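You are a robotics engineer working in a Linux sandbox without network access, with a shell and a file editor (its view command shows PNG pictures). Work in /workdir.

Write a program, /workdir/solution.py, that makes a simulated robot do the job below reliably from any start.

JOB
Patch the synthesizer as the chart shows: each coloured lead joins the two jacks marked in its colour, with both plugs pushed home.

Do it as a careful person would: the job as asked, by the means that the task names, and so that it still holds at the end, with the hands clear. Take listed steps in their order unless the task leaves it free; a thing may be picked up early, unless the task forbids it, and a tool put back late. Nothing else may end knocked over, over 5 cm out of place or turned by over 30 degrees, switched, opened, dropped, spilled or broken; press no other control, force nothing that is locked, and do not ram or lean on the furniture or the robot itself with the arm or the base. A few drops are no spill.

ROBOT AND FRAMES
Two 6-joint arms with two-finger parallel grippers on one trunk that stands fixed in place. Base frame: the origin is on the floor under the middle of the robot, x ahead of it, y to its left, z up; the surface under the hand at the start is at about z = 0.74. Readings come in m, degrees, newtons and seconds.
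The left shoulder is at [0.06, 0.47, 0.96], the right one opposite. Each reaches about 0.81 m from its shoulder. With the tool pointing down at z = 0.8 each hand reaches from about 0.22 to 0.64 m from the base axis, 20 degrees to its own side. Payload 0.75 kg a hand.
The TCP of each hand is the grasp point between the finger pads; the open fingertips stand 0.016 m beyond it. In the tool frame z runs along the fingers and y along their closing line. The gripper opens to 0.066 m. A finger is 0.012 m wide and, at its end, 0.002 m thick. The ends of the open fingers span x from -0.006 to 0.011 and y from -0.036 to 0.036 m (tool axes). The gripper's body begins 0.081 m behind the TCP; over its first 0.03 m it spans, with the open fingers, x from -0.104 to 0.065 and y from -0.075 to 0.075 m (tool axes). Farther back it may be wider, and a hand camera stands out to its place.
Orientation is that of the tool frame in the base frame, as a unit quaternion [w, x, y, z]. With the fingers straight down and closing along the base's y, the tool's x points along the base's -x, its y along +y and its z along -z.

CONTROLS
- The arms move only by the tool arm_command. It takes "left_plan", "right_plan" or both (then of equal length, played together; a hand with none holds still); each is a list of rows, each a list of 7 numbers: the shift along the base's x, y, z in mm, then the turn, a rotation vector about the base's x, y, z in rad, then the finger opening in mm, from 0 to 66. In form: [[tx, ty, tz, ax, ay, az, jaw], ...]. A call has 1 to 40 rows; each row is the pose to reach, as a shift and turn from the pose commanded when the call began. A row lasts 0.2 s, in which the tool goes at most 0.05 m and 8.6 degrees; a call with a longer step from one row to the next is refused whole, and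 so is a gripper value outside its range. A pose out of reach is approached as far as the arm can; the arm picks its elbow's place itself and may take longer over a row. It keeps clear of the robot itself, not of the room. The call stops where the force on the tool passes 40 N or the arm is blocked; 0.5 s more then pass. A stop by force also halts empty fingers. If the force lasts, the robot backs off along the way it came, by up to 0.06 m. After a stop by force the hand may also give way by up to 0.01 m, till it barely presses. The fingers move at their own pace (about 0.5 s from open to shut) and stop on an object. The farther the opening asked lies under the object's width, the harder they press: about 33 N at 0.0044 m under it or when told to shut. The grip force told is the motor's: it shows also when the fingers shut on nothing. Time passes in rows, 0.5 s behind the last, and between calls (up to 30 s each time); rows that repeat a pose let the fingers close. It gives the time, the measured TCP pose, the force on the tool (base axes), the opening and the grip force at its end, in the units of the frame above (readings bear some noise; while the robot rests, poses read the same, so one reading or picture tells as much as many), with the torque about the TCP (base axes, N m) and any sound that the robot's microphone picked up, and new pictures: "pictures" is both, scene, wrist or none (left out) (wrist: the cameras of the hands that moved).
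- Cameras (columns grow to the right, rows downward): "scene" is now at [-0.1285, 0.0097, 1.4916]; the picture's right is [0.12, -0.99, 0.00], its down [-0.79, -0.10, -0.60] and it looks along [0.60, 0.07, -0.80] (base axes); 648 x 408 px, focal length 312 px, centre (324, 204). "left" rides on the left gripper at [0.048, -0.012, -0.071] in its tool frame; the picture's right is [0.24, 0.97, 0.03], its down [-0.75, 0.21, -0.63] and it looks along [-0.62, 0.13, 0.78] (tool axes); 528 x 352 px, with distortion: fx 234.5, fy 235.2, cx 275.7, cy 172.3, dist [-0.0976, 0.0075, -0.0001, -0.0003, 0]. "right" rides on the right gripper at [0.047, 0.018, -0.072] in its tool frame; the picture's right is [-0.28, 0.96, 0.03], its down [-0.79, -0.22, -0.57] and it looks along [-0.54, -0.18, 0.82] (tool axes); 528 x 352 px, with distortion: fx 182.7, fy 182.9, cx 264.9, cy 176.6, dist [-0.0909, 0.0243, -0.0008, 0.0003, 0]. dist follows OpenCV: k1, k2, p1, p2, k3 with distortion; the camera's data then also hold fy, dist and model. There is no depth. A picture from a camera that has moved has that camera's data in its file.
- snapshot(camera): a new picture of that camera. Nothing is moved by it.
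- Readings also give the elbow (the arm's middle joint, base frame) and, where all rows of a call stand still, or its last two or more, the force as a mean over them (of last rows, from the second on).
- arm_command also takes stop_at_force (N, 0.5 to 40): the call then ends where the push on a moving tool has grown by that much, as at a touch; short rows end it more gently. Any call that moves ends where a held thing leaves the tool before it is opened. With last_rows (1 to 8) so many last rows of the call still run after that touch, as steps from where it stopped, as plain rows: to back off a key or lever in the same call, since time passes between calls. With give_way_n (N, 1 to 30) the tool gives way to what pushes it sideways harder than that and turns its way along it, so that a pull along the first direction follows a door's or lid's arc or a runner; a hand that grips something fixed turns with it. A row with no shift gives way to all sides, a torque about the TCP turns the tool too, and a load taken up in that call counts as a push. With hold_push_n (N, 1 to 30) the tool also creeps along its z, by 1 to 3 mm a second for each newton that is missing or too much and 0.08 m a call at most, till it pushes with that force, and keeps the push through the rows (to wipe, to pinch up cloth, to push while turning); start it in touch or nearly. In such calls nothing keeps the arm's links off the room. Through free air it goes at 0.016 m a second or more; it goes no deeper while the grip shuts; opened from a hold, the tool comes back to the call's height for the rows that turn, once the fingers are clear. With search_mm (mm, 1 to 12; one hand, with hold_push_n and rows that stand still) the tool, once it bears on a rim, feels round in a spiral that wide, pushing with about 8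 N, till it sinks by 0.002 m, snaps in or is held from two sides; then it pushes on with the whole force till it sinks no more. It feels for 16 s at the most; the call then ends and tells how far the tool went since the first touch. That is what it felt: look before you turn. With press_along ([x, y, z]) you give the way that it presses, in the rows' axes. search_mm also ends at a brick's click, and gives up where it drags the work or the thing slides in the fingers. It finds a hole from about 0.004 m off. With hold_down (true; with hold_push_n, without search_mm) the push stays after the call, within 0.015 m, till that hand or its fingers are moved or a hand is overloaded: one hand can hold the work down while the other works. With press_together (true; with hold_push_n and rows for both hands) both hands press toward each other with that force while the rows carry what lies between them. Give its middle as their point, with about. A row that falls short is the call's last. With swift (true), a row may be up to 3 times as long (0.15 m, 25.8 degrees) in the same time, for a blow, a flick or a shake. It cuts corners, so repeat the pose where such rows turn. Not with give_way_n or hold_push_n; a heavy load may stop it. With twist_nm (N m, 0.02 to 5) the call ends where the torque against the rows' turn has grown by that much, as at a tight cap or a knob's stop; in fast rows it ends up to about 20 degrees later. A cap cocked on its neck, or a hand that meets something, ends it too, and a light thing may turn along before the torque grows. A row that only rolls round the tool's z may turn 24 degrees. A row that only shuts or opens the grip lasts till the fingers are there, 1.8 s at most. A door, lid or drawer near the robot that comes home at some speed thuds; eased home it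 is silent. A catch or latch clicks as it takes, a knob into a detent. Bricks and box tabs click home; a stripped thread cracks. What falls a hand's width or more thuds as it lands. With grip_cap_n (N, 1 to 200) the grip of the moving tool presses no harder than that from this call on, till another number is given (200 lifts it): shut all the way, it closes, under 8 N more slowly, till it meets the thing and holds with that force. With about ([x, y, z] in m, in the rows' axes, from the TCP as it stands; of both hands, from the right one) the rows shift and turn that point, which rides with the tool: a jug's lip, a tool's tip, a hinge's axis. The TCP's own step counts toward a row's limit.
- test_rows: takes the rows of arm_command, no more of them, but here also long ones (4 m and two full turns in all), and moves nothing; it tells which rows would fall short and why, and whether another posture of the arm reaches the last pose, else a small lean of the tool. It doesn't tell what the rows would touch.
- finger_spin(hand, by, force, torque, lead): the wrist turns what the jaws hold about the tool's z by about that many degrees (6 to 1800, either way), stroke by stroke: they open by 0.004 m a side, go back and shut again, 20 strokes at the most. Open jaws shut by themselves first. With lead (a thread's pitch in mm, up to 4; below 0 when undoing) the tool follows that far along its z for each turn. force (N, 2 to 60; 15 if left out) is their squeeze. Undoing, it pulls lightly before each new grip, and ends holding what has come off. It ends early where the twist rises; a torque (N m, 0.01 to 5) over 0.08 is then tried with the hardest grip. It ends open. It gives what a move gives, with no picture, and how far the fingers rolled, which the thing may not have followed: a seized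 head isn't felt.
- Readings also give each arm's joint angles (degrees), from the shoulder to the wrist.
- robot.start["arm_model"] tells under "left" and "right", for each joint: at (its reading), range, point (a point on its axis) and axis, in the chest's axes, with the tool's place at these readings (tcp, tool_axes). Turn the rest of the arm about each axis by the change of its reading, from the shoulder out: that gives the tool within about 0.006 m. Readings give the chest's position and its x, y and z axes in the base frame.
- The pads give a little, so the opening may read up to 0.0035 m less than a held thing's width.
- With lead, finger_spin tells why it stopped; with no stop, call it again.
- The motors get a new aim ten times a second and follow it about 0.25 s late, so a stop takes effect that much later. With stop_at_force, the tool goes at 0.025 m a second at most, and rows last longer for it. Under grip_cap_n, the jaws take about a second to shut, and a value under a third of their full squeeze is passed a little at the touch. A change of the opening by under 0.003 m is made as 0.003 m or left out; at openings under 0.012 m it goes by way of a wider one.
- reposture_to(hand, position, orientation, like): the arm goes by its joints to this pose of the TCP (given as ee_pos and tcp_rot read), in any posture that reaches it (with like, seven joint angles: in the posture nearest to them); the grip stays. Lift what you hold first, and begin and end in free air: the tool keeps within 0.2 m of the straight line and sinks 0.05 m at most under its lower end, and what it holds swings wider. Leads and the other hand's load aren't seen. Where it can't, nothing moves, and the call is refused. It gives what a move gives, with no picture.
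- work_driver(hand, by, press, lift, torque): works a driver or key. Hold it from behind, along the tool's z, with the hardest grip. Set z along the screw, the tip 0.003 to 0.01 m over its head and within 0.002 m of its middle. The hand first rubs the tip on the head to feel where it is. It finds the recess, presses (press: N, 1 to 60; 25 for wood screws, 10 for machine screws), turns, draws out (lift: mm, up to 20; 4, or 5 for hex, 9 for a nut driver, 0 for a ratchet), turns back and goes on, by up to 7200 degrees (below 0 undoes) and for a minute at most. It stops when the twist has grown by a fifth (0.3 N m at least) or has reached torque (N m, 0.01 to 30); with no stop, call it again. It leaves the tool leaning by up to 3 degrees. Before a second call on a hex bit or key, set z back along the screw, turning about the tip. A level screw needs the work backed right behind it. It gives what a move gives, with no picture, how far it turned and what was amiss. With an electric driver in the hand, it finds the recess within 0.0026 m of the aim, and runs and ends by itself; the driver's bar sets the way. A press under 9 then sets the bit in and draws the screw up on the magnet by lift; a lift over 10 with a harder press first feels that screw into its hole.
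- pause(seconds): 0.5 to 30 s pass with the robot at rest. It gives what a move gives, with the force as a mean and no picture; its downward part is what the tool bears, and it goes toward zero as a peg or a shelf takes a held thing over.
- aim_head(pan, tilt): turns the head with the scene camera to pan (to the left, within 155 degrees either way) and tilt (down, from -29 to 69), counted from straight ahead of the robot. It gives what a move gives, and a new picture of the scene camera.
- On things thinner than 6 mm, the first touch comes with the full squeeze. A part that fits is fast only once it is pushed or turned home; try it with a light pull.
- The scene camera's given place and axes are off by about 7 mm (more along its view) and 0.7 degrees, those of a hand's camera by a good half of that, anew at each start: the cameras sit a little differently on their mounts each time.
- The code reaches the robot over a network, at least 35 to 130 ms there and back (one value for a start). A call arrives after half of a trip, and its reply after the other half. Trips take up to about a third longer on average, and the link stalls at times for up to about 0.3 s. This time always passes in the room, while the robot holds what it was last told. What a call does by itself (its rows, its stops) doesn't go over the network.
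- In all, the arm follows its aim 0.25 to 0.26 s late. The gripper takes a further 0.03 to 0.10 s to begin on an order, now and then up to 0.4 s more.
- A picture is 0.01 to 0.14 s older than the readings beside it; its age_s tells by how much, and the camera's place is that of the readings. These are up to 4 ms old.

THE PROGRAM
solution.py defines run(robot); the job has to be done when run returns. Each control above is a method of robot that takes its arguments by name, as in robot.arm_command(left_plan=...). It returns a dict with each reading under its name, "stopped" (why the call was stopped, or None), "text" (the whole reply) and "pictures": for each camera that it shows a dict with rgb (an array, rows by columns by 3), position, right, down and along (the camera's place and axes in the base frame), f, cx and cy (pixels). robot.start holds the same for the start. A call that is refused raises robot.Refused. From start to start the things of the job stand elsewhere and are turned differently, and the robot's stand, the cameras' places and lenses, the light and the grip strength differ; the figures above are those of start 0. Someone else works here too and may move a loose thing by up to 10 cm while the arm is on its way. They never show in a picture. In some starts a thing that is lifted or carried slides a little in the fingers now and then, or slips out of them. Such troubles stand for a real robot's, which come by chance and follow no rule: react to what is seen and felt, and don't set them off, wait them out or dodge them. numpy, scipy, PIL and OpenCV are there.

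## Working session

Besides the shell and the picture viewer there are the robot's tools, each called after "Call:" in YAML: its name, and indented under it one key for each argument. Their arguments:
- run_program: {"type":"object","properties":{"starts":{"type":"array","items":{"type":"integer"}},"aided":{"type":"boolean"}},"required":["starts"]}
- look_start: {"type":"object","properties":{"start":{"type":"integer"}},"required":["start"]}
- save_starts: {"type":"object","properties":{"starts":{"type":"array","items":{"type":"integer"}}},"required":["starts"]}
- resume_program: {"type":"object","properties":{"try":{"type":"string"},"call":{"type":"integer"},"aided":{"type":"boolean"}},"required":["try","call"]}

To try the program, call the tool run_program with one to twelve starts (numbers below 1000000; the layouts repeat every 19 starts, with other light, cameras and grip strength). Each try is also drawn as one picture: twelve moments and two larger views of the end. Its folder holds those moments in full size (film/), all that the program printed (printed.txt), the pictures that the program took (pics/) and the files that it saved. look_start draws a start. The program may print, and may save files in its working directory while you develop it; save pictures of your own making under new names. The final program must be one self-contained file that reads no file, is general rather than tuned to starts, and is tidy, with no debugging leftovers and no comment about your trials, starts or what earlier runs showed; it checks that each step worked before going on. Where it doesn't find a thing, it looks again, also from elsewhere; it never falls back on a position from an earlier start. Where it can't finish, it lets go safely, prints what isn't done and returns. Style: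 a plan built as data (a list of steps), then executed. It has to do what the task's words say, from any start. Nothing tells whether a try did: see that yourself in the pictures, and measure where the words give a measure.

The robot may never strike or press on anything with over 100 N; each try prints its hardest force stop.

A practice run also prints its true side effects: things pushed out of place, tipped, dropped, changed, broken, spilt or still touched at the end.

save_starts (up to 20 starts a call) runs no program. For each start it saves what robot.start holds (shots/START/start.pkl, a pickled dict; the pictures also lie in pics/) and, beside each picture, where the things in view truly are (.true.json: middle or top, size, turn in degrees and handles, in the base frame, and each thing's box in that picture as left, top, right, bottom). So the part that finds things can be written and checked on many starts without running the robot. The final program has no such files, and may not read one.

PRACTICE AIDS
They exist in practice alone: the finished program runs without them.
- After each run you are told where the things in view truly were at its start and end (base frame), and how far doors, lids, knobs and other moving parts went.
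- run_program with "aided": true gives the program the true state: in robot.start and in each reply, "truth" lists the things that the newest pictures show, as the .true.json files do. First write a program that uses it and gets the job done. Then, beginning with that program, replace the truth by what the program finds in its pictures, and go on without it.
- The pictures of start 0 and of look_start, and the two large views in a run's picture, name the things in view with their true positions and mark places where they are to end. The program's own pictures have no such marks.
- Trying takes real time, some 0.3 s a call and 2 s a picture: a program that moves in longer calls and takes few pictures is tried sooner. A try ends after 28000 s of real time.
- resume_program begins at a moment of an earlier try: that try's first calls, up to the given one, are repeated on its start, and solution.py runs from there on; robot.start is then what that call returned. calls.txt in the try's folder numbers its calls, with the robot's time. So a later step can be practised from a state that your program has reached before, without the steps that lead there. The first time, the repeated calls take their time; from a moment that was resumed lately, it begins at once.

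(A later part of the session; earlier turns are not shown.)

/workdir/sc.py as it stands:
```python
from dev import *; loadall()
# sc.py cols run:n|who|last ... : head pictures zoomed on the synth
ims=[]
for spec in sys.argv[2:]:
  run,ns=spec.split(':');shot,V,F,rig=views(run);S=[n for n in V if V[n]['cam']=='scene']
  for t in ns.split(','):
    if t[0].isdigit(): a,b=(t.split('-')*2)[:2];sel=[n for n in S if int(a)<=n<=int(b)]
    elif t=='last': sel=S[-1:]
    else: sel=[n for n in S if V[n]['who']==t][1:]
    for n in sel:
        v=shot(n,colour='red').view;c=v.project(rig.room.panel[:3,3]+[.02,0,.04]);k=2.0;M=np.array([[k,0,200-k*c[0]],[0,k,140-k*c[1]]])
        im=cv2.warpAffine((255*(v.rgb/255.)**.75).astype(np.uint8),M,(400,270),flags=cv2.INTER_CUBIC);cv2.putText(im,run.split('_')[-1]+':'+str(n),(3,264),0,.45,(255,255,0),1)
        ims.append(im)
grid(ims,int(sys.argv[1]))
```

Call:
run_program:
  starts: [152,153,154,155,160,161,163,164,166,167,169,170]

```text
start 152: the program ran to its end; ended at 3008 s after 1882 calls; force stops 0; side effects: none; picture: runs/047_start152/film.png
truly, at the start (base frame, m): red patch lead middle [0.455, -0.305, 0.743]; red plug middle [0.41, -0.213, 0.747], turned 5.0 degrees; red plug middle [0.47, -0.182, 0.747], turned 179.0 degrees; orange patch lead middle [0.455, 0.467, 0.743]; orange plug middle [0.398, 0.38, 0.747], turned -9.0 degrees; orange plug middle [0.447, 0.344, 0.747], turned 147.0 degrees; yellow patch lead middle [0.321, 0.441, 0.743]; yellow plug middle [0.33, 0.324, 0.747], turned -169.0 degrees; yellow plug middle [0.383, 0.348, 0.747], turned -158.0 degrees; green patch lead middle [0.613, 0.449, 0.743]; green plug middle [0.578, 0.348, 0.747], turned 162.0 degrees; green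 plug middle [0.593, 0.337, 0.747], turned 15.0 degrees; teal patch lead middle [0.677, 0.425, 0.743]; teal plug middle [0.637, 0.321, 0.747], turned 75.0 degrees; teal plug middle [0.688, 0.31, 0.747], turned 171.0 degrees; blue patch lead middle [0.501, -0.273, 0.745]
truly, at the end (base frame, m): red patch lead middle [0.541, 0.15, 0.867]; red plug middle [0.562, 0.139, 0.803], turned 63.0 degrees; red plug middle [0.569, 0.221, 0.803], turned -178.0 degrees; orange patch lead middle [0.514, 0.14, 0.866]; orange plug middle [0.525, 0.225, 0.803], turned 60.0 degrees; orange plug middle [0.558, 0.098, 0.803], turned 61.0 degrees; yellow patch lead middle [0.518, 0.144, 0.863]; yellow plug middle [0.517, 0.143, 0.803], turned 96.0 degrees; yellow plug middle [0.566, 0.18, 0.803], turned 59.0 degrees; green patch lead middle [0.49, 0.078, 0.877]; green plug middle [0.555, 0.057, 0.803], turned 105.0 degrees; green plug middle [0.472, 0.147, 0.803], turned 61.0 degrees; teal patch lead middle [0.489, 0.044, 0.875]; teal plug middle [0.506, 0.02, 0.803], turned 93.0 degrees; teal plug middle [0.514, 0.102, 0.803], turned -4.0 degrees; blue patch lead middle [0.479, 0.052, 0.854]

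start 153: the program ran to its end; ended at 2963 s after 1957 calls; force stops 1, the hardest at 40 N; side effects: none; picture: runs/047_start153/film.png
truly, at the start (base frame, m): red patch lead middle [0.263, -0.35, 0.745]; red plug middle [0.302, -0.251, 0.749], turned -33.0 degrees; red plug middle [0.328, -0.253, 0.749], turned 129.0 degrees; orange patch lead middle [0.38, 0.383, 0.747]; orange plug middle [0.333, 0.262, 0.749], turned -164.0 degrees; orange plug middle [0.358, 0.314, 0.749], turned 122.0 degrees; yellow patch lead middle [0.296, 0.457, 0.745]; yellow plug middle [0.292, 0.34, 0.749], turned 11.0 degrees; yellow plug middle [0.316, 0.353, 0.749], turned -2.0 degrees; green patch lead middle [0.519, 0.398, 0.745]; green plug middle [0.502, 0.27, 0.749], turned -19.0 degrees; green plug middle [0.499, 0.327, 0.749], turned 149.0 degrees; teal patch lead middle [0.592, 0.413, 0.745]; teal plug middle [0.603, 0.291, 0.749], turned -179.0 degrees; teal plug middle [0.681, 0.341, 0.749], turned 56.0 degrees; blue patch lead middle [0.43, -0.323, 0.745]
truly, at the end (base frame, m): red patch lead middle [0.44, 0.122, 0.87]; red plug middle [0.467, 0.19, 0.806], turned 132.0 degrees; red plug middle [0.458, 0.106, 0.806], turned 45.0 degrees; orange patch lead middle [0.418, 0.095, 0.853]; orange plug middle [0.454, 0.063, 0.806], turned 80.0 degrees; orange plug middle [0.421, 0.195, 0.806], turned -6.0 degrees; yellow patch lead middle [0.419, 0.103, 0.857]; yellow plug middle [0.412, 0.111, 0.806], turned 70.0 degrees; yellow plug middle [0.463, 0.148, 0.806], turned -14.0 degrees; green patch lead middle [0.402, 0.059, 0.878]; green plug middle [0.449, 0.022, 0.806], turned -136.0 degrees; green plug middle [0.366, 0.116, 0.806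], turned -136.0 degrees; teal patch lead middle [0.379, 0.014, 0.877]; teal plug middle [0.398, -0.016, 0.806], turned 72.0 degrees; teal plug middle [0.407, 0.069, 0.806], turned -2.0 degrees; blue patch lead middle [0.387, 0.008, 0.843]

start 154: the program ran to its end; ended at 2204 s after 1377 calls; force stops 0; side effects: none; picture: runs/047_start154/film.png
truly, at the start (base frame, m): red patch lead middle [0.448, -0.234, 0.751]; red plug middle [0.421, -0.122, 0.756], turned 122.0 degrees; red plug middle [0.457, -0.119, 0.756], turned 145.0 degrees; orange patch lead middle [0.334, 0.571, 0.753]; orange plug middle [0.336, 0.463, 0.756], turned 12.0 degrees; orange plug middle [0.384, 0.459, 0.756], turned 17.0 degrees; yellow patch lead middle [0.277, 0.495, 0.751]; yellow plug middle [0.225, 0.397, 0.756], turned 164.0 degrees; yellow plug middle [0.29, 0.373, 0.756], turned 161.0 degrees; green patch lead middle [0.51, 0.528, 0.751]; green plug middle [0.481, 0.424, 0.756], turned 177.0 degrees; green plug middle [0.52, 0.407, 0.756], turned 5.0 degrees; teal patch lead middle [0.627, 0.496, 0.751]; teal plug middle [0.637, 0.386, 0.756], turned 34.0 degrees; teal plug middle [0.707, 0.401, 0.756], turned -157.0 degrees; blue patch lead middle [0.496, -0.244, 0.751]
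truly, at the end (base frame, m): red patch lead middle [0.451, 0.24, 0.893]; red plug middle [0.478, 0.308, 0.817], turned -140.0 degrees; orange patch lead middle [0.44, 0.211, 0.87]; orange plug middle [0.429, 0.305, 0.817], turned -35.0 degrees; orange plug middle [0.488, 0.173, 0.817], turned 82.0 degrees; yellow patch lead middle [0.437, 0.214, 0.88]; yellow plug middle [0.482, 0.263, 0.817], turned -31.0 degrees; yellow plug middle [0.436, 0.214, 0.817], turned 79.0 degrees; green patch lead middle [0.42, 0.133, 0.889]; green plug middle [0.386, 0.21, 0.817], turned 1.0 degrees; green plug middle [0.492, 0.128, 0.817], turned 72.0 degrees; teal patch lead middle [0.421, 0.104, 0.888]; teal plug middle [0.446, 0.079, 0.817], turned 62.0 degrees; blue patch lead middle [0.403, 0.117, 0.863]; blue plug middle [0.39, 0.165, 0.817], turned 166.0 degrees; purple patch lead middle [0.447, 0.062, 0.872]

start 155: the program ran to its end; ended at 2310 s after 1530 calls; force stops 0; side effects: none; picture: runs/047_start155/film.png
truly, at the start (base frame, m): red patch lead middle [0.265, -0.342, 0.748]; red plug middle [0.336, -0.243, 0.752], turned -24.0 degrees; red plug middle [0.358, -0.292, 0.752], turned -55.0 degrees; orange patch lead middle [0.465, 0.433, 0.748]; orange plug middle [0.418, 0.333, 0.752], turned 121.0 degrees; orange plug middle [0.441, 0.319, 0.752], turned -6.0 degrees; yellow patch lead middle [0.363, 0.347, 0.748]; yellow plug middle [0.31, 0.246, 0.752], turned -4.0 degrees; yellow plug middle [0.344, 0.235, 0.752], turned -7.0 degrees; green patch lead middle [0.583, 0.421, 0.748]; green plug middle [0.547, 0.323, 0.752], turned 172.0 degrees; green plug middle [0.562, 0.304, 0.752], turned 2.0 degrees; teal patch lead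 middle [0.694, 0.382, 0.748]; teal plug middle [0.658, 0.266, 0.752], turned -4.0 degrees; teal plug middle [0.729, 0.274, 0.752], turned 12.0 degrees; blue patch lead middle [0.405, -0.334, 0.748]
truly, at the end (base frame, m): red patch lead middle [0.534, 0.097, 0.88]; red plug middle [0.545, 0.079, 0.811], turned 71.0 degrees; red plug middle [0.566, 0.163, 0.811], turned 132.0 degrees; orange patch lead middle [0.505, 0.098, 0.845]; orange plug middle [0.519, 0.175, 0.811], turned 46.0 degrees; orange plug middle [0.535, 0.037, 0.811], turned 104.0 degrees; yellow patch lead middle [0.508, 0.084, 0.87]; yellow plug middle [0.499, 0.09, 0.811], turned 117.0 degrees; yellow plug middle [0.555, 0.121, 0.811], turned 46.0 degrees; green patch lead middle [0.495, 0.033, 0.874]; green plug middle [0.453, 0.102, 0.811], turned 66.0 degrees; green plug middle [0.524, -0.005, 0.811], turned 127.0 degrees; teal patch lead middle [0.469, -0.023, 0.889]; teal plug middle [0.468, -0.036, 0.811], turned 153.0 degrees; teal plug middle [0.488, 0.048, 0.811], turned 0.0 degrees; blue patch lead middle [0.459, 0.0, 0.866]

start 160: the program ran to its end; ended at 2569 s after 1648 calls; force stops 0; side effects: none; picture: runs/047_start160/film.png
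truly, at the start (base frame, m): red patch lead middle [0.378, -0.221, 0.736]; red plug middle [0.386, -0.148, 0.742], turned 87.0 degrees; red plug middle [0.379, -0.096, 0.739], turned 20.0 degrees; orange patch lead middle [0.4, 0.467, 0.736]; orange plug middle [0.377, 0.358, 0.739], turned 174.0 degrees; orange plug middle [0.413, 0.357, 0.739], turned 26.0 degrees; yellow patch lead middle [0.371, 0.397, 0.736]; yellow plug middle [0.288, 0.311, 0.739], turned -35.0 degrees; yellow plug middle [0.362, 0.286, 0.739], turned -23.0 degrees; green patch lead middle [0.538, 0.528, 0.737]; green plug middle [0.559, 0.439, 0.739], turned -75.0 degrees; green plug middle [0.529, 0.428, 0.739], turned -154.0 degrees; teal patch lead middle [0.64, 0.393, 0.736]; teal plug middle [0.538, 0.31, 0.739], turned -38.0 degrees; teal plug middle [0.724, 0.295, 0.739], turned -136.0 degrees; blue patch lead middle [0.392, -0.339, 0.736]
truly, at the end (base frame, m): red patch lead middle [0.46, 0.177, 0.862]; red plug middle [0.476, 0.156, 0.792], turned 53.0 degrees; red plug middle [0.487, 0.233, 0.792], turned -152.0 degrees; orange patch lead middle [0.436, 0.145, 0.839]; orange plug middle [0.445, 0.239, 0.792], turned 60.0 degrees; orange plug middle [0.471, 0.118, 0.792], turned 117.0 degrees; yellow patch lead middle [0.435, 0.155, 0.852]; yellow plug middle [0.434, 0.162, 0.792], turned 90.0 degrees; yellow plug middle [0.482, 0.194, 0.792], turned 4.0 degrees; green patch lead middle [0.422, 0.101, 0.862]; green plug middle [0.465, 0.079, 0.792], turned 106.0 degrees; green plug middle [0.392, 0.168, 0.792], turned -15.0 degrees; teal patch lead middle [0.398, 0.087, 0.849]; teal plug middle [0.429, 0.124, 0.792], turned -96.0 degrees; teal plug middle [0.418, 0.047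, 0.792], turned -67.0 degrees; blue patch lead middle [0.424, 0.074, 0.836]

start 161: the program ran to its end; ended at 2259 s after 1421 calls; force stops 0; side effects: none; picture: runs/047_start161/film.png
truly, at the start (base frame, m): red patch lead middle [0.405, -0.299, 0.738]; red plug middle [0.411, -0.187, 0.742], turned 164.0 degrees; red plug middle [0.446, -0.195, 0.742], turned 149.0 degrees; orange patch lead middle [0.437, 0.441, 0.741]; orange plug middle [0.398, 0.382, 0.742], turned -3.0 degrees; orange plug middle [0.39, 0.319, 0.742], turned -50.0 degrees; yellow patch lead middle [0.323, 0.455, 0.738]; yellow plug middle [0.312, 0.344, 0.742], turned 171.0 degrees; yellow plug middle [0.374, 0.349, 0.741], turned -170.0 degrees; green patch lead middle [0.591, 0.482, 0.738]; green plug middle [0.556, 0.376, 0.742], turned 16.0 degrees; green plug middle [0.591, 0.37, 0.742], turned 163.0 degrees; teal patch lead middle [0.669, 0.46, 0.738]; teal plug middle [0.618, 0.348, 0.742], turned -10.0 degrees; teal plug middle [0.728, 0.358, 0.742], turned 61.0 degrees; blue patch lead middle [0.509, -0.265, 0.738]
truly, at the end (base frame, m): red patch lead middle [0.484, 0.17, 0.866]; red plug middle [0.518, 0.24, 0.797], turned 127.0 degrees; red plug middle [0.512, 0.159, 0.797], turned 43.0 degrees; orange patch lead middle [0.464, 0.155, 0.843]; orange plug middle [0.473, 0.244, 0.797], turned -9.0 degrees; orange plug middle [0.509, 0.118, 0.797], turned 83.0 degrees; yellow patch lead middle [0.469, 0.161, 0.854]; yellow plug middle [0.515, 0.2, 0.797], turned 76.0 degrees; yellow plug middle [0.467, 0.162, 0.797], turned 99.0 degrees; green patch lead middle [0.44, 0.085, 0.866]; green plug middle [0.422, 0.166, 0.797], turned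 13.0 degrees; green plug middle [0.506, 0.077, 0.797], turned 102.0 degrees; teal patch lead middle [0.441, 0.052, 0.863]; teal plug middle [0.458, 0.039, 0.797], turned 145.0 degrees; teal plug middle [0.464, 0.121, 0.797], turned -7.0 degrees; blue patch lead middle [0.42, 0.072, 0.856]

start 163: the program ran to its end; ended at 2240 s after 1402 calls; force stops 0; side effects: none; picture: runs/047_start163/film.png
truly, at the start (base frame, m): red patch lead middle [0.269, -0.226, 0.737]; red plug middle [0.217, -0.124, 0.742], turned 30.0 degrees; red plug middle [0.252, -0.114, 0.742], turned 172.0 degrees; orange patch lead middle [0.293, 0.408, 0.738]; orange plug middle [0.284, 0.294, 0.741], turned 2.0 degrees; orange plug middle [0.32, 0.296, 0.741], turned 9.0 degrees; yellow patch lead middle [0.256, 0.403, 0.738]; yellow plug middle [0.202, 0.302, 0.741], turned -19.0 degrees; yellow plug middle [0.234, 0.29, 0.741], turned -16.0 degrees; green patch lead middle [0.428, 0.413, 0.737]; green plug middle [0.425, 0.299, 0.742], turned 25.0 degrees; green plug middle [0.46, 0.303, 0.742], turned 178.0 degrees; teal patch lead middle [0.558, 0.428, 0.737]; teal plug middle [0.499, 0.299, 0.741], turned -7.0 degrees; teal plug middle [0.6, 0.344, 0.742], turned 161.0 degrees; blue patch lead middle [0.382, -0.31, 0.737]
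truly, at the end (base frame, m): red patch lead middle [0.399, 0.142, 0.873]; red plug middle [0.416, 0.201, 0.802], turned -174.0 degrees; red plug middle [0.421, 0.112, 0.802], turned 58.0 degrees; orange patch lead middle [0.368, 0.108, 0.86]; orange plug middle [0.368, 0.199, 0.802], turned 52.0 degrees; orange plug middle [0.423, 0.068, 0.802], turned 91.0 degrees; yellow patch lead middle [0.375, 0.11, 0.868]; yellow plug middle [0.419, 0.157, 0.802], turned 12.0 degrees; yellow plug middle [0.372, 0.11, 0.802], turned 115.0 degrees; green patch lead middle [0.367, 0.037, 0.865]; green plug middle [0.323, 0.107, 0.802], turned 67.0 degrees; green plug middle [0.426, 0.023, 0.802], turned 75.0 degrees; teal patch lead middle [0.354, -0.008, 0.863]; teal plug middle [0.375, 0.065, 0.802], turned 76.0 degrees; teal plug middle [0.379, -0.024, 0.802], turned 89.0 degrees; blue patch lead middle [0.329, 0.005, 0.852]

start 164: the program ran to its end; ended at 2304 s after 1455 calls; force stops 0; side effects: none; picture: runs/047_start164/film.png
truly, at the start (base frame, m): red patch lead middle [0.351, -0.424, 0.753]; red plug middle [0.307, -0.311, 0.756], turned 12.0 degrees; red plug middle [0.359, -0.316, 0.756], turned -2.0 degrees; orange patch lead middle [0.464, 0.326, 0.751]; orange plug middle [0.418, 0.219, 0.756], turned -4.0 degrees; orange plug middle [0.451, 0.215, 0.756], turned -14.0 degrees; yellow patch lead middle [0.395, 0.372, 0.751]; yellow plug middle [0.351, 0.267, 0.756], turned 0.0 degrees; yellow plug middle [0.386, 0.258, 0.756], turned -2.0 degrees; green patch lead middle [0.623, 0.292, 0.751]; green plug middle [0.587, 0.189, 0.756], turned 164.0 degrees; green plug middle [0.601, 0.18, 0.756], turned 150.0 degrees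; teal patch lead middle [0.626, 0.327, 0.753]; teal plug middle [0.631, 0.198, 0.756], turned 3.0 degrees; teal plug middle [0.666, 0.241, 0.756], turned 1.0 degrees; blue patch lead middle [0.388, -0.413, 0.751]
truly, at the end (base frame, m): red patch lead middle [0.466, 0.036, 0.879]; red plug middle [0.494, 0.109, 0.815], turned 152.0 degrees; red plug middle [0.474, 0.024, 0.815], turned 23.0 degrees; orange patch lead middle [0.431, 0.027, 0.871]; orange plug middle [0.447, 0.12, 0.815], turned 48.0 degrees; orange plug middle [0.464, -0.018, 0.815], turned 84.0 degrees; yellow patch lead middle [0.439, 0.049, 0.88]; yellow plug middle [0.484, 0.067, 0.815], turned 49.0 degrees; yellow plug middle [0.427, 0.035, 0.815], turned 99.0 degrees; green patch lead middle [0.414, -0.024, 0.891]; green plug middle [0.454, -0.06, 0.815], turned 101.0 degrees; green plug middle [0.381, 0.046, 0.815], turned -6.0 degrees; teal patch lead middle [0.408, -0.074, 0.892]; teal plug middle [0.398, -0.092, 0.815], turned 127.0 degrees; teal plug middle [0.417, -0.007, 0.815], turned -5.0 degrees; blue patch lead middle [0.405, -0.036, 0.871]

start 166: the program ran to its end; ended at 2344 s after 1548 calls; force stops 0; side effects: none; picture: runs/047_start166/film.png
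truly, at the start (base frame, m): red patch lead middle [0.358, -0.356, 0.751]; red plug middle [0.343, -0.241, 0.754], turned 2.0 degrees; red plug middle [0.374, -0.251, 0.754], turned 0.0 degrees; orange patch lead middle [0.479, 0.408, 0.752]; orange plug middle [0.359, 0.432, 0.754], turned 102.0 degrees; orange plug middle [0.42, 0.287, 0.754], turned 162.0 degrees; yellow patch lead middle [0.325, 0.335, 0.75]; yellow plug middle [0.345, 0.209, 0.754], turned -167.0 degrees; yellow plug middle [0.394, 0.263, 0.754], turned -161.0 degrees; green patch lead middle [0.598, 0.403, 0.75]; green plug middle [0.564, 0.297, 0.754], turned -8.0 degrees; green plug middle [0.598, 0.291, 0.754], turned 165.0 degrees; teal patch lead middle [0.673, 0.378, 0.75]; teal plug middle [0.669, 0.266, 0.754], turned 168.0 degrees; teal plug middle [0.738, 0.28, 0.754], turned 72.0 degrees; blue patch lead middle [0.408, -0.36, 0.752]
truly, at the end (base frame, m): red patch lead middle [0.519, 0.109, 0.884]; red plug middle [0.538, 0.084, 0.81], turned -131.0 degrees; red plug middle [0.543, 0.166, 0.81], turned 47.0 degrees; orange patch lead middle [0.491, 0.087, 0.876]; orange plug middle [0.535, 0.043, 0.81], turned -1.0 degrees; orange plug middle [0.499, 0.169, 0.81], turned 45.0 degrees; yellow patch lead middle [0.498, 0.089, 0.876]; yellow plug middle [0.493, 0.087, 0.81], turned 99.0 degrees; yellow plug middle [0.541, 0.125, 0.81], turned 34.0 degrees; green patch lead middle [0.487, 0.028, 0.882]; green plug middle [0.532, 0.002, 0.81], turned 117.0 degrees; green plug middle [0.448, 0.09, 0.81], turned 56.0 degrees; teal patch lead middle [0.481, -0.018, 0.884]; teal plug middle [0.485, -0.036, 0.81], turned 149.0 degrees; teal plug middle [0.49, 0.046, 0.81], turned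 0.0 degrees; blue patch lead middle [0.47, 0.019, 0.878]

start 167: the program ran to its end; ended at 2346 s after 1506 calls; force stops 0; side effects: none; picture: runs/047_start167/film.png
truly, at the start (base frame, m): red patch lead middle [0.316, -0.223, 0.738]; red plug middle [0.304, -0.11, 0.74], turned -1.0 degrees; red plug middle [0.338, -0.119, 0.74], turned -5.0 degrees; orange patch lead middle [0.313, 0.367, 0.74]; orange plug middle [0.251, 0.271, 0.74], turned -27.0 degrees; orange plug middle [0.276, 0.273, 0.74], turned -35.0 degrees; yellow patch lead middle [0.368, 0.562, 0.737]; yellow plug middle [0.262, 0.493, 0.74], turned -41.0 degrees; yellow plug middle [0.35, 0.456, 0.74], turned 134.0 degrees; green patch lead middle [0.583, 0.33, 0.737]; green plug middle [0.573, 0.227, 0.74], turned 18.0 degrees; green plug middle [0.631, 0.219, 0.74], turned -170.0 degrees; teal patch lead middle [0.639, 0.533, 0.737]; teal plug middle [0.594, 0.429, 0.74], turned 1.0 degrees; teal plug middle [0.639, 0.425, 0.74], turned 1.0 degrees; blue patch lead middle [0.365, -0.219, 0.738]
truly, at the end (base frame, m): red patch lead middle [0.428, 0.186, 0.856]; red plug middle [0.452, 0.249, 0.794], turned 148.0 degrees; orange patch lead middle [0.396, 0.16, 0.846]; orange plug middle [0.41, 0.259, 0.794], turned 13.0 degrees; orange plug middle [0.423, 0.135, 0.794], turned 165.0 degrees; yellow patch lead middle [0.39, 0.184, 0.854]; yellow plug middle [0.391, 0.184, 0.794], turned 86.0 degrees; green patch lead middle [0.366, 0.132, 0.851]; green plug middle [0.349, 0.194, 0.794], turned 100.0 degrees; green plug middle [0.413, 0.097, 0.794], turned 119.0 degrees; teal patch lead middle [0.353, 0.096, 0.873]; teal plug middle [0.381, 0.146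, 0.794], turned -10.0 degrees; blue patch lead middle [0.338, 0.105, 0.838]; blue plug middle [0.34, 0.156, 0.794], turned 127.0 degrees; purple patch lead middle [0.356, 0.084, 0.837]; purple plug middle [0.33, 0.118, 0.794], turned 155.0 degrees

start 169: the program ran to its end; ended at 2108 s after 1356 calls; force stops 0; side effects: none; picture: runs/047_start169/film.png
truly, at the start (base frame, m): red patch lead middle [0.379, -0.323, 0.749]; red plug middle [0.321, -0.227, 0.753], turned 105.0 degrees; red plug middle [0.377, -0.211, 0.753], turned 108.0 degrees; orange patch lead middle [0.249, 0.446, 0.749]; orange plug middle [0.259, 0.334, 0.753], turned -180.0 degrees; orange plug middle [0.294, 0.343, 0.753], turned 30.0 degrees; yellow patch lead middle [0.303, 0.341, 0.75]; yellow plug middle [0.3, 0.229, 0.753], turned 7.0 degrees; yellow plug middle [0.336, 0.232, 0.753], turned 7.0 degrees; green patch lead middle [0.48, 0.439, 0.749]; green plug middle [0.482, 0.325, 0.753], turned 178.0 degrees; green plug middle [0.536, 0.343, 0.753], turned -174.0 degrees; teal patch lead middle [0.62, 0.462, 0.749]; teal plug middle [0.6, 0.351, 0.753], turned 8.0 degrees; teal plug middle [0.635, 0.351, 0.753], turned 48.0 degrees; blue patch lead middle [0.476, -0.302, 0.749]
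truly, at the end (base frame, m): red patch lead middle [0.466, 0.162, 0.885]; red plug middle [0.488, 0.137, 0.809], turned 68.0 degrees; red plug middle [0.487, 0.22, 0.809], turned 134.0 degrees; orange patch lead middle [0.436, 0.136, 0.851]; orange plug middle [0.489, 0.096, 0.809], turned 80.0 degrees; orange plug middle [0.441, 0.22, 0.809], turned 24.0 degrees; yellow patch lead middle [0.441, 0.146, 0.864]; yellow plug middle [0.487, 0.179, 0.809], turned 45.0 degrees; yellow plug middle [0.443, 0.137, 0.809], turned 99.0 degrees; green patch lead middle [0.432, 0.063, 0.861]; green plug middle [0.397, 0.136, 0.809], turned 64.0 degrees; green plug middle [0.489, 0.054, 0.809], turned 79.0 degrees; teal patch lead middle [0.423, 0.034, 0.879]; teal plug middle [0.445, 0.012, 0.809], turned 153.0 degrees; teal plug middle [0.443, 0.095, 0.809], turned -3.0 degrees; blue patch lead middle [0.402, 0.046, 0.847]

start 170: the program ran to its end; ended at 2552 s after 1553 calls; force stops 0; side effects: none; picture: runs/047_start170/film.png
truly, at the start (base frame, m): red patch lead middle [0.425, -0.17, 0.751]; red plug middle [0.469, -0.064, 0.755], turned 142.0 degrees; red plug middle [0.503, -0.092, 0.755], turned 141.0 degrees; orange patch lead middle [0.305, 0.499, 0.751]; orange plug middle [0.301, 0.386, 0.755], turned 17.0 degrees; orange plug middle [0.326, 0.392, 0.755], turned -180.0 degrees; yellow patch lead middle [0.246, 0.456, 0.751]; yellow plug middle [0.269, 0.34, 0.755], turned 26.0 degrees; green patch lead middle [0.453, 0.548, 0.751]; green plug middle [0.437, 0.444, 0.755], turned 4.0 degrees; green plug middle [0.463, 0.433, 0.755], turned 173.0 degrees; teal patch lead middle [0.581, 0.507, 0.751]; teal plug middle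 [0.566, 0.398, 0.755], turned 17.0 degrees; teal plug middle [0.657, 0.407, 0.755], turned -159.0 degrees; blue patch lead middle [0.513, -0.21, 0.751]; blue plug middle [0.558, -0.104, 0.755], turned 140.0 degrees
truly, at the end (base frame, m): red patch lead middle [0.436, 0.24, 0.885]; red plug middle [0.453, 0.303, 0.81], turned -150.0 degrees; orange patch lead middle [0.412, 0.212, 0.857]; orange plug middle [0.409, 0.295, 0.81], turned 37.0 degrees; orange plug middle [0.474, 0.183, 0.81], turned 84.0 degrees; yellow patch lead middle [0.415, 0.218, 0.863]; yellow plug middle [0.46, 0.263, 0.81], turned 7.0 degrees; yellow plug middle [0.423, 0.216, 0.81], turned 87.0 degrees; green patch lead middle [0.411, 0.146, 0.865]; green plug middle [0.38, 0.208, 0.81], turned -18.0 degrees; green plug middle [0.482, 0.144, 0.81], turned 59.0 degrees; teal patch lead middle [0.412, 0.113, 0.873]; teal plug middle [0.445, 0.096, 0.81], turned 87.0 degrees; blue patch lead middle [0.406, 0.118, 0.857]; blue plug middle [0.387, 0.168, 0.81], turned 105.0 degrees; blue plug middle [0.438, 0.136, 0.81], turned 47.0 degrees
```

```bash
cd /workdir; for d in runs/047_*; do echo "== $d $(grep -c Trouble $d/out.txt) $(grep -h 'SEATED\|GAVE UP\|CAME OUT\|NOT SNAP\|Error' $d/out.txt | tr '\n' ';' | cut -c1-150)"; done; python sm.py 047 | grep "start\|<" | cut -c1-420
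```

```text
== runs/047_start152 4 NOT SNAPPED;SEATED 18 ;
== runs/047_start153 7 NOT SNAPPED;NOT SNAPPED;NOT SNAPPED;SEATED 18 ;
== runs/047_start154 1 SEATED 18 ;
== runs/047_start155 2 SEATED 18 ;
== runs/047_start160 5 SEATED 18 ;
== runs/047_start161 0 SEATED 18 ;
== runs/047_start163 1 SEATED 18 ;
== runs/047_start164 0 SEATED 18 ;
== runs/047_start166 1 NOT SNAPPED;SEATED 18 ;
== runs/047_start167 2 SEATED 18 ;
== runs/047_start169 2 SEATED 18 ;
== runs/047_start170 7 SEATED 18 ;
start152 
  white: P75 H95 C107 HANG107 Ir124.. <NOT SNAPPED> S176 <white plug does not go home> Ir179b... H234 T249 Ir255.. L278 
  pink: P291 H307 <left hand got no good hold> H316 H328 H340 H352 H364 H376 H388 H400 H412 H424 H434 H446 H460 H472 H482 H494 H504 H516 H530 H542 H554 H566 H578 H590 H600 H612 H624 H636 H648 H660 <right hand got no good hold> H673 H685 C697 Il714.. H741 T757 Il763.. L789 
  orange: P1404 H1424 H1434 C1446 HANG1446 Il1463.. H1490 T1505 <there is no room for right hand to look> T1505 Il1514.. L1537 
  red: P1713 H1729 C1741 HANG1741 Il1758.. H1788 T1804 Il1812..... L1865 <SEATED 18>
start153 
  white: P75 H91 C103 <left hand does not see white plug> C105 HANG105 Ir122... H155 T170 Ir176.. L199 
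  purple: P343 H365 C377 Il393.. H421 T436 Il442..... S507 <purple plug does not find its jack> T510 Il516b.. L559 
  green: P880 H896 H908 C920 Il937bb.. <NOT SNAPPED> S1037 <green plug does not go home> Il1044bb..... <a move was stopped: stopped in row 2 (left hand): force on t> <NOT SNAPPED> SHED1168 S1173 <green plug does not go home> H1181 C1193 Il1211bb.. <NOT SNAPPED> S1348 <green plug does not go home> H1356 <green plug has turned in right hand> H1359 C1371 Il1387b.. H1430 T1446 Il1452.. L1478 
  red: P1815 H1831 C1843 Il1861.. H1893 T1908 Il1915.. L1941 <SEATED 18>
start154 
  orange: P912 H928 H938 C950 Il966.. H992 T1007 Il1013 S1025 <orange plug does not find its jack> T1029 Il1035b.. L1080 
  red: P1232 H1250 C1262 HANG1262 Il1280.. H1308 T1323 Il1332.. L1361 <SEATED 18>
start155 
  pink: P221 H243 H253 C265 Ir281.. H312 T326 <left hand got no good hold> T334 Ir340.. L366 
  yellow: P1204 H1220 H1230 C1242 HANG1242 Il1260.. H1301 T1317 <right hand got no good hold> T1327 Il1333.. L1363 
  red: P1377 H1393 C1405 Il1422.. H1462 T1479 Il1488.. L1512 <SEATED 18>
start160 
  white: P75 H103 <right hand does not see white plug> H110 H120 C132 Il148.. H173 T188 Il194.. L216 
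  teal: P636 H656 H666 C678 Il694bb S744 <teal plug does not find its jack> Il751b S781 <teal plug does not find its jack> H785 C797 Il813bb.. H886 <teal plug has turned in right hand> H892 T904 Il910.. L936 
  orange: P1090 H1106 H1116 C1128 Il1144...... S1214 <orange plug does not find its jack> Il1221b.. H1266 T1280 Il1287.. L1312 
  red: P1501 H1527 C1539 Il1556.. H1584 T1599 Il1607.. L1632 <SEATED 18>
start161 
  red: P1271 H1287 C1299 Il1315.. H1356 T1372 Il1380.. L1405 <SEATED 18>
start163 
  pink: P215 H235 C247 Il263 S271 <pink plug does not find its jack> Il274b.. H317 T332 Il338.. L360 
  red: P1246 H1276 C1288 Il1304.. H1335 T1352 Il1361.. L1384 <SEATED 18>
start164 
  red: P1315 H1331 C1343 Il1359.. H1390 T1405 Il1411.. L1439 <SEATED 18>
start166 
  purple: P359 H375 H385 C397 Ir413.. <NOT SNAPPED> S489 <purple plug does not go home> Ir492bb.. H554 T570 Ir576b.. L621 
  red: P1401 H1426 C1438 HANG1438 Il1455.. H1487 T1503 Il1509.. L1531 <SEATED 18>
start167 
  white: P75 H91 <right hand does not see white plug> H94 H104 C116 Il132.. H158 T173 Il179... L212 
  teal: P619 H635 H645 C657 Il673...... S742 <teal plug does not find its jack> Il745bb.. H808 T822 Il828.. L857 
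  red: P1366 H1384 C1396 HANG1396 Il1415.. H1445 T1460 Il1466.. L1489 <SEATED 18>
start169 
  pink: P202 H218 C230 Il246.. H270 <pink plug has turned in right hand> H276 T288 Il294.. L319 
  teal: P593 H609 H619 C631 Il647.. S671 <teal plug does not find its jack> Il674bb.. H736 T751 Il757.. L784 
  red: P1218 H1234 C1246 Il1264.. H1296 T1311 Il1317.. L1339 <SEATED 18>
start170 
  white: P75 H91 H101 C113 Il129.. H152 <left hand does not see white plug> H159 T171 Il177.. L201 
  purple: P343 <right hand got no good hold> P383 H399 C411 HANG411 Il428.. H457 T472 Il478.. L508 
  blue: P521 <something lies in way of blue plug> P538 H554 C566 Il582.. H613 T627 Il633.. L660 
  orange: P987 H1003 H1013 C1025 Il1041.. H1071 T1085 Il1091.. S1115 <orange plug does not find its jack> T1119 Il1125b.. L1167 
  red: P1323 <right hand got no good hold> P1344 <something lies in way of red plug> P1365 D1386 <red lead had to be laid elsewhere first> P1395 H1411 C1423 Il1447.. H1477 T1491 Il1499... L1537 <SEATED 18>
```

```bash
cd /workdir && python sc.py 4 $(for s in 152 153 154 155 160 161 163 164 166 167 169 170; do echo 47_$s:last; done)
```

```text
(no output)
```

View /workdir/v/a.png

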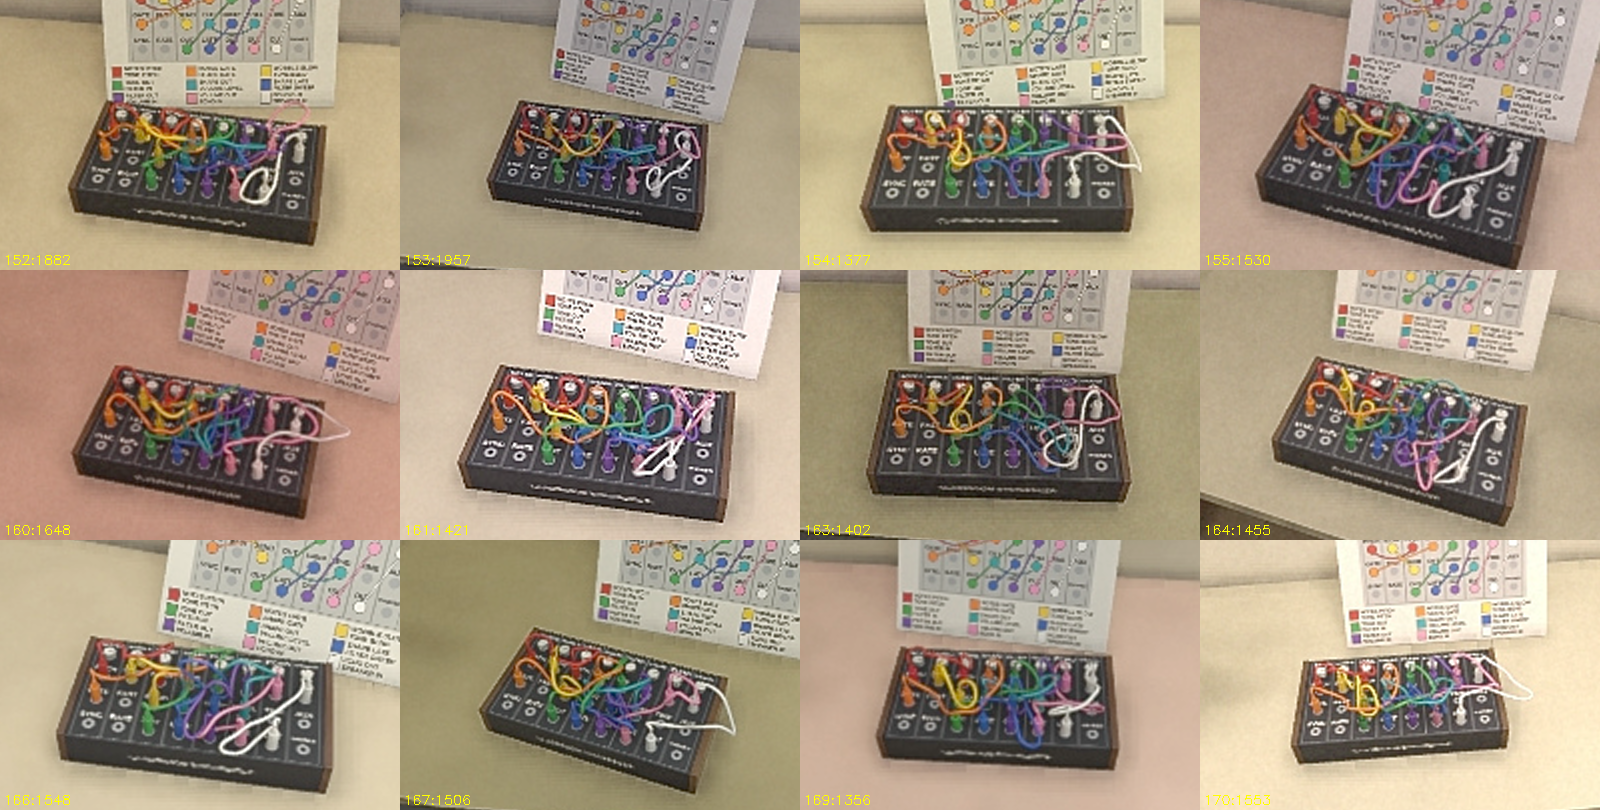

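```bash
cd /workdir && cat sg.sh; W=170 ./sg.sh 47_152 316 366 " mv \| opt " | head -60; W=150 ./sg.sh 47_152 366 700 | grep "slant\|held see_slant" | head -60
```

```text
#!/bin/bash
r=$(printf %03d ${1%_*})_start${1#*_}; echo "== $1"
awk -v a=$2 -v b=$3 '/^\[/{n=substr($1,2)+0} n>=a&&n<=b' /workdir/runs/$r/out.txt | grep -v "CHECKP\|opt nearby\|opt trace\|>>\|${4:-XXX}" | sed 's/ t=[0-9]*\]//;s/^\[//;s/  */ /g;s/ cpu .*//;s/np.float64//g' | cut -c1-${W:-170}
== 47_152
Trouble: the left hand got no good hold
316 RECOVER
316 HAND_OVER right pink
319 fit see_plug 1.14 d -5.2 0.0 -0.0 tilt 2.9 -1.4
321 fit see_plug 0.93 1.01 d -1.4 -1.1 0.5 tilt 1.6 0.9
323 grip l 0 12.2 F -4 6 -2
323 closed held 10.6 0.0 21.0 phi 34.7
324 grip r 16.0 15.8 F -0 1 1
327 fit see_slant 1.29 d 0.4 -0.9 1.0 tilt 0.1 0.0
328 fit see_own 0.95 d -0.5 0.4 0.0 tilt -0.0 0.5
328 held see_slant 10.4 0.4 21.1 lat 0.5 slid 0.2 0.95
328 slant held 10.4 0.4 21.1 phi 34.7 1.29
328 HAND_OVER left pink
331 fit see_plug 0.86 d 2.3 2.2 -3.0 tilt -3.0 8.0
333 fit see_plug 1.03 0.77 d 4.7 2.9 -0.4 tilt 6.7 4.6
335 fit see_plug 0.76 1.02 d -0.8 -0.1 0.4 tilt -0.9 0.1
337 grip r 0 5.0 F -7 -11 -1
337 closed held -17.5 -0.0 4.6 phi 78.8
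338 grip l 23.299999999999997 23.4 F -5 4 -8
340 HAND_OVER right pink
343 fit see_plug 0.92 d -1.2 1.9 -1.5 tilt 1.7 -1.8
345 fit see_plug 0.92 0.87 d -1.8 1.2 1.7 tilt 1.6 -0.9
347 grip l 0 12.5 F -6 6 -2
347 closed held 11.4 0.0 20.8 phi 34.4
348 grip r 16.0 15.8 F -0 1 -0
351 fit see_slant 0.81 d 0.6 -1.4 0.1 tilt 0.1 0.0
352 fit see_own 0.85 d -0.3 0.2 -0.4 tilt -0.0 -0.1
352 held see_slant 11.0 0.2 20.6 lat -0.1 slid 0.5 0.85
352 slant held 11.0 0.2 20.6 phi 34.5 0.81
352 HAND_OVER left pink
355 fit see_plug 0.92 d 3.2 1.6 1.1 tilt 10.3 8.0
357 fit see_plug 0.95 0.84 d 3.7 -1.9 -0.8 tilt 10.2 -6.6
359 fit see_plug 1.12 0.98 d -0.1 -0.0 0.3 tilt -0.7 -0.3
361 grip r 0 4.6 F -1 -3 -0
361 closed held -17.7 0.0 4.2 phi 75.9
362 grip l 23.299999999999997 23.4 F 4 -2 6
364 HAND_OVER right pink
375 fit see_slant 1.28 d 0.6 -0.9 1.2 tilt 0.5 0.0
376 held see_slant 10.4 0.5 21.6 lat 1.3 slid 0.4 0.94
376 slant held 10.4 0.5 21.6 phi 35.1 1.28
399 fit see_slant 0.85 d 0.3 0.2 -0.2 tilt 0.6 0.0
400 held see_slant 10.5 0.4 21.7 lat 1.0 slid 0.3 0.87
400 slant held 10.5 0.4 21.7 phi 35.2 0.85
423 fit see_slant 1.08 d 0.2 -0.9 0.6 tilt 0.0 0.0
424 held see_slant 10.1 0.2 22.6 lat 0.2 slid 0.4 0.87
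424 slant held 10.1 0.2 22.6 phi 34.7 1.08
445 fit see_slant 1.26 d 1.5 -1.6 0.6 tilt 0.4 0.0
446 held see_slant 10.8 0.3 22.1 lat -0.3 slid 0.1 0.85
446 slant held 10.8 0.3 22.1 phi 35.0 1.26
471 fit see_slant 0.95 d -0.2 -1.5 1.6 tilt 1.0 0.0
472 held see_slant 10.5 0.3 22.1 lat 0.3 slid 0.2 1.08
472 slant held 10.5 0.3 22.1 phi 35.5 0.95
493 fit see_slant 1.22 d -0.6 -1.7 0.7 tilt -0.3 0.0
494 held see_slant 10.5 0.4 22.2 lat 0.5 slid 1.1 0.75
494 slant held 10.5 0.4 22.2 phi 35.2 1.22
515 fit see_slant 0.93 d 1.5 -0.9 -0.4 tilt 0.7 0.0
516 held see_slant 11.1 0.3 21.4 lat 0.0 slid 0.2 0.87
516 slant held 11.1 0.3 21.4 phi 35.5 0.93
541 fit see_slant 0.95 d -0.3 -0.6 0.6 tilt -0.1 0.0
542 held see_slant 10.1 0.5 22.7 lat 0.4 slid 0.1 0.95
542 slant held 10.1 0.5 22.7 phi 34.9 0.95
565 fit see_slant 1.32 d 1.1 -0.9 1.2 tilt 0.3 0.0
566 held see_slant 11.8 -0.2 22.5 lat -0.7 slid 0.1 0.86
566 slant held 11.8 -0.2 22.5 phi 35.2 1.32
589 fit see_slant 1.34 d 1.2 -1.0 0.9 tilt 0.2 0.0
590 held see_slant 11.9 0.1 23.6 lat -0.7 slid 0.0 0.89
590 slant held 11.9 0.1 23.6 phi 34.8 1.34
611 fit see_slant 0.87 d 0.4 -0.4 0.8 tilt 0.2 0.0
612 held see_slant 10.2 0.2 23.1 lat 0.0 slid 0.5 0.87
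612 slant held 10.2 0.2 23.1 phi 34.9 0.87
635 fit see_slant 0.97 d 1.5 -1.2 0.1 tilt -0.3 0.0
636 held see_slant 10.7 0.2 22.8 lat -0.8 slid 0.2 0.87
636 slant held 10.7 0.2 22.8 phi 34.8 0.97
659 fit see_slant 1.04 d -0.4 -0.3 1.0 tilt 1.5 0.0
660 held see_slant 10.0 0.2 22.2 lat -0.0 slid 0.3 0.80
660 slant held 10.0 0.2 22.2 phi 35.8 1.04
696 fit see_slant 1.18 d 1.0 -1.7 -0.1 tilt -1.2 0.0
697 held see_slant 10.6 0.5 21.5 lat -0.2 slid 0.1 0.86
697 slant held 10.6 0.5 21.5 phi 33.4 1.18
```

```bash
cd /workdir && W=120 ./sg.sh 47_153 937 1215 " mv \| opt \|fit \|rings\|@ dry\|grip\|brushed\|held firm\|closed" | awk '{printf "%s; ", $0} NR%2==0{print ""}' | sed 's/@ press/p/g; s/lean/l/g' | cut -c1-200 | head -90
```

```text
== 47_153; 937 PLUG_IN left green 4; 
984 aim held 9.4 -1.1 22.8 phi 22.4 fix 1.2 -1.0 0.6 tip -2.4 0.4 7.4; 990 @ dip 0.2 0.2 1.1 F 2 -1 2; 
991 p 6.0 () -1.1 0.3 -0.2 l -0.4 0.2 F -3 3 4; 992 @ deep -3.3 -0.2 -6.1 9.0; 
992 p 9.0 () -3.3 -0.2 -6.1 l -0.8 -0.1 F -1 1 2; 993 @ deep -1.6 0.1 -17.2 14.0; 
993 p 14.0 () -1.6 0.1 -17.2 l -0.8 0.1 F 1 -2 9; 994 p 14.0 (0.0,) -1.2 -0.1 -19.4 l -0.7 0.1 F 3 -4 15; 
995 p 14.0 (0.0,) -0.9 -0.1 -20.2 l -0.4 0.1 F 3 -4 16; 996 p 18.0 (0.0,) -0.4 0.1 -26.1 l -0.3 -0.1 F 4 -6 20; 
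997 p 18.0 (0.0,) -0.0 -0.1 -26.9 l -0.3 -0.1 F -5 7 24; 998 p 19.0100020008004 ((0.015),) 0.2 0.0 -27.6 l 0.2 -0.1 F 7 -9 16; 
999 p 22.0 ((0.015),) 0.2 0.1 -28.2 l -0.2 -0.0 F 6 -8 20; 1000 p 22.0 ((0.03),) 0.5 -0.0 -28.8 l -0.0 0.0 F 8 -12 18; 
1001 p 0.0 () 0.3 -0.6 -28.1 l -0.1 -0.1 F -3 4 0; 1002 @ standing 0.4 -0.1 4.0 0.51; 
1006 p 14.0 (0.0,) 1.0 1.0 -26.4 l -0.0 0.1 F -4 6 20; 1007 p 18.0 (0.0,) 1.3 0.9 -26.5 l 0.2 0.0 F 4 -4 23; 
1008 p 22.0 (0.0,) 1.2 1.0 -26.7 l 0.2 -0.1 F -2 2 28; 1009 p 22.0 ((0.015),) 1.0 1.2 -27.4 l 0.2 0.3 F 6 -9 19; 
1010 p 22.0 ((0.03),) 0.7 1.2 -29.0 l -0.1 0.1 F 7 -10 17; 1011 p 0.0 () 0.6 0.4 -28.5 l 0.2 -0.3 F 9 -11 -1; 
1012 @ standing 0.5 0.2 3.7 0.53; 1016 p 14.0 (0.0,) 1.2 1.0 -26.2 l 0.5 0.0 F 5 -5 21; 
1017 p 18.0 (0.0,) 1.2 1.0 -26.3 l 0.5 -0.0 F -3 5 22; 1018 p 22.0 (0.0,) 1.4 1.1 -26.4 l 0.6 -0.2 F -4 4 25; 
1019 p 26.0 (0.0,) 1.2 1.4 -26.5 l 0.6 -0.1 F 0 0 28; 1020 p 26.0 ((0.015),) 0.9 0.9 -28.0 l -0.0 -0.0 F 7 -10 20; 
1021 p 26.0 ((0.015),) 0.8 1.1 -29.9 l 0.1 -0.1 F 9 -12 21; 1022 p 26.0 ((0.015),) 1.3 1.3 -31.2 l 0.1 0.1 F 8 -11 24; 
1023 p 26.0 ((0.015),) 1.6 1.3 -31.4 l 0.4 0.1 F 0 -2 24; 1024 p 26.0 ((0.03),) 1.4 1.2 -31.5 l 0.2 0.1 F 9 -11 24; 
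1025 p 0.0 () 1.1 0.5 -31.2 l 0.1 -0.2 F 1 -1 0; 1026 @ standing 0.6 0.0 3.8 0.68; 
NOT SNAPPED; 1030 p -10 (0.025,) 0.6 0.1 -22.7 l -0.1 -0.1 F 10 -10 -10; 
1031 p -13 (0.025,) 1.5 0.2 -15.7 l 0.0 0.1 F 7 -8 -9; 1032 p -16 (0.025,) 18.7 -3.5 21.2 l 4.6 -0.7 F 8 -10 -3; 
1033 pulled True; 1037 SHOW_PLUG left green; 
1044 held see_slant 10.4 -0.0 22.4 lat 0.2 slid 1.9 0.98; 1044 slant held 10.4 -0.0 22.4 phi 34.0 1.23; 
Trouble: the green plug does not go home; 1044 RECOVER; 
1044 PLUG_IN left green 4; 1088 aim held 10.5 -0.0 21.9 phi 34.0 fix 0.1 -0.3 1.7 tip -1.4 -0.3 6.0; 
1094 @ dip 1.0 0.2 -0.2 F 0 -0 3; 1095 p 6.0 () -0.4 -0.2 -1.3 l -0.0 0.1 F -1 2 6; 
1096 p 9.0 () 0.1 0.0 -1.5 l 0.1 0.2 F -2 2 13; 1097 @ deep 1.7 -0.0 -1.9 12.0; 
1098 p 12.0 () 1.7 -0.0 -1.9 l 0.4 0.2 F -2 1 14; 1104 @ dip 0.0 0.2 0.4 F 1 -1 3; 
1105 p 6.0 () -1.2 0.2 -1.0 l -0.1 0.4 F 3 -2 6; 1106 p 9.0 () 0.1 0.2 -1.9 l 0.1 0.5 F -4 4 12; 
1107 @ deep 0.2 0.3 -1.9 12.0; 1108 p 12.0 () 0.2 0.3 -1.9 l 0.2 0.2 F 5 -5 11; 
1114 @ dip 4.0 0.0 2.2 F 1 -1 4; 1115 p 6.0 () 1.7 -0.3 -1.2 l 0.0 -0.2 F -0 1 2; 
1116 p 9.0 () 4.7 -0.3 -3.2 l 0.6 -0.3 F -2 1 11; 1117 @ deep 6.8 0.0 -4.8 12.0; 
1118 p 12.0 () 6.8 0.0 -4.8 l 0.9 0.1 F 3 -3 14; 1125 @ dip -0.7 0.4 0.9 F 0 -1 3; 
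1126 p 6.0 () -5.8 -1.4 -3.9 l -1.1 0.2 F -6 3 1; 1127 @ deep -0.9 -0.7 -8.7 9.0; 
1127 p 9.0 () -0.9 -0.7 -8.7 l -0.1 0.4 F -1 -0 10; 1128 @ deep 1.5 -0.6 -11.2 14.0; 
1128 p 14.0 () 1.5 -0.6 -11.2 l 0.4 0.5 F 1 -6 15; 1129 p 14.0 (0.0,) 2.9 -0.9 -13.3 l 0.4 0.4 F 1 -4 15; 
1130 p 14.0 (0.0,) 3.1 -1.2 -13.5 l 0.5 0.7 F 7 -10 8; 1131 p 18.0 (0.0,) 2.9 -0.9 -13.4 l 0.5 0.6 F 6 -9 11; 
1132 p 22.0 (0.0,) 3.2 -1.1 -18.1 l 0.3 0.7 F 5 -9 18; 1133 p 22.0 (0.0,) -5.2 -3.4 -31.1 l -1.5 0.3 F 1 -4 11; 
Trouble: a move was stopped: stopped in row 2 (left hand): the force on the tool passed its limit at 40 N (the readings ; 1135 @ standing -0.2 0.0 -1.2 0.28; 
1140 p 14.0 (0.0,) 0.0 -0.9 -31.9 l 0.1 0.1 F -1 1 23; 1141 p 18.0 (0.0,) -0.0 -0.8 -31.9 l 0.1 0.1 F 1 0 29; 
1142 p 19.070084687299897 ((0.015),) -0.2 -0.9 -31.8 l 0.2 0.4 F 6 -6 15; 1143 p 23.0 ((0.015),) -0.3 -0.7 -31.9 l 0.2 0.5 F 4 -6 18; 
1144 p 23.0 ((0.03),) -0.4 -0.6 -31.8 l 0.1 0.5 F 9 -11 19; 1145 p 0.0 () 0.1 -1.3 -31.9 l 0.3 0.0 F -2 2 5; 
1146 @ standing -0.1 -2.5 -3.9 0.53; 1150 p 14.0 (0.0,) 0.0 -1.5 -34.1 l 0.1 -0.1 F -7 7 23; 
1151 p 0.0 () 0.1 -1.6 -34.2 l 0.1 -0.1 F 1 -2 0; 1152 @ standing -0.0 -1.2 -5.0 0.45; 
1156 p 0.0 () 0.0 -0.5 -34.8 l 0.1 -0.0 F -3 3 -0; 1157 @ standing -0.2 0.3 -7.4 0.51; 
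1161 p 0.0 () -0.1 -0.1 -37.1 l 0.3 0.3 F 2 -4 -2; 1162 @ standing 0.0 -1.2 -3.6 0.55; 
NOT SNAPPED; 1166 p -10 (0.025,) 11.0 4.5 -8.4 l 2.9 0.8 F 8 -7 -4; 
1167 pulled True; 1168 SHED_CABLE left 4; 
1173 SHOW_PLUG left green; 1180 held see_slant 2.7 -2.0 20.1 lat -0.0 slid 6.6 0.74; 
1180 slant held 2.7 -2.0 20.1 phi 26.3 0.10; Trouble: the green plug does not go home; 
1180 RECOVER; 1181 HAND_OVER right green; 
1193 held see_slant 6.8 -0.2 19.9 lat -0.5 slid 0.2 0.98; 1193 slant held 6.8 -0.2 19.9 phi 23.6 0.97; 
1193 CATCH_OTHER_END left green; 1209 swing 1.5 1.5 -0.5 -0.8; 
1211 PLUG_IN left green 4; 
```

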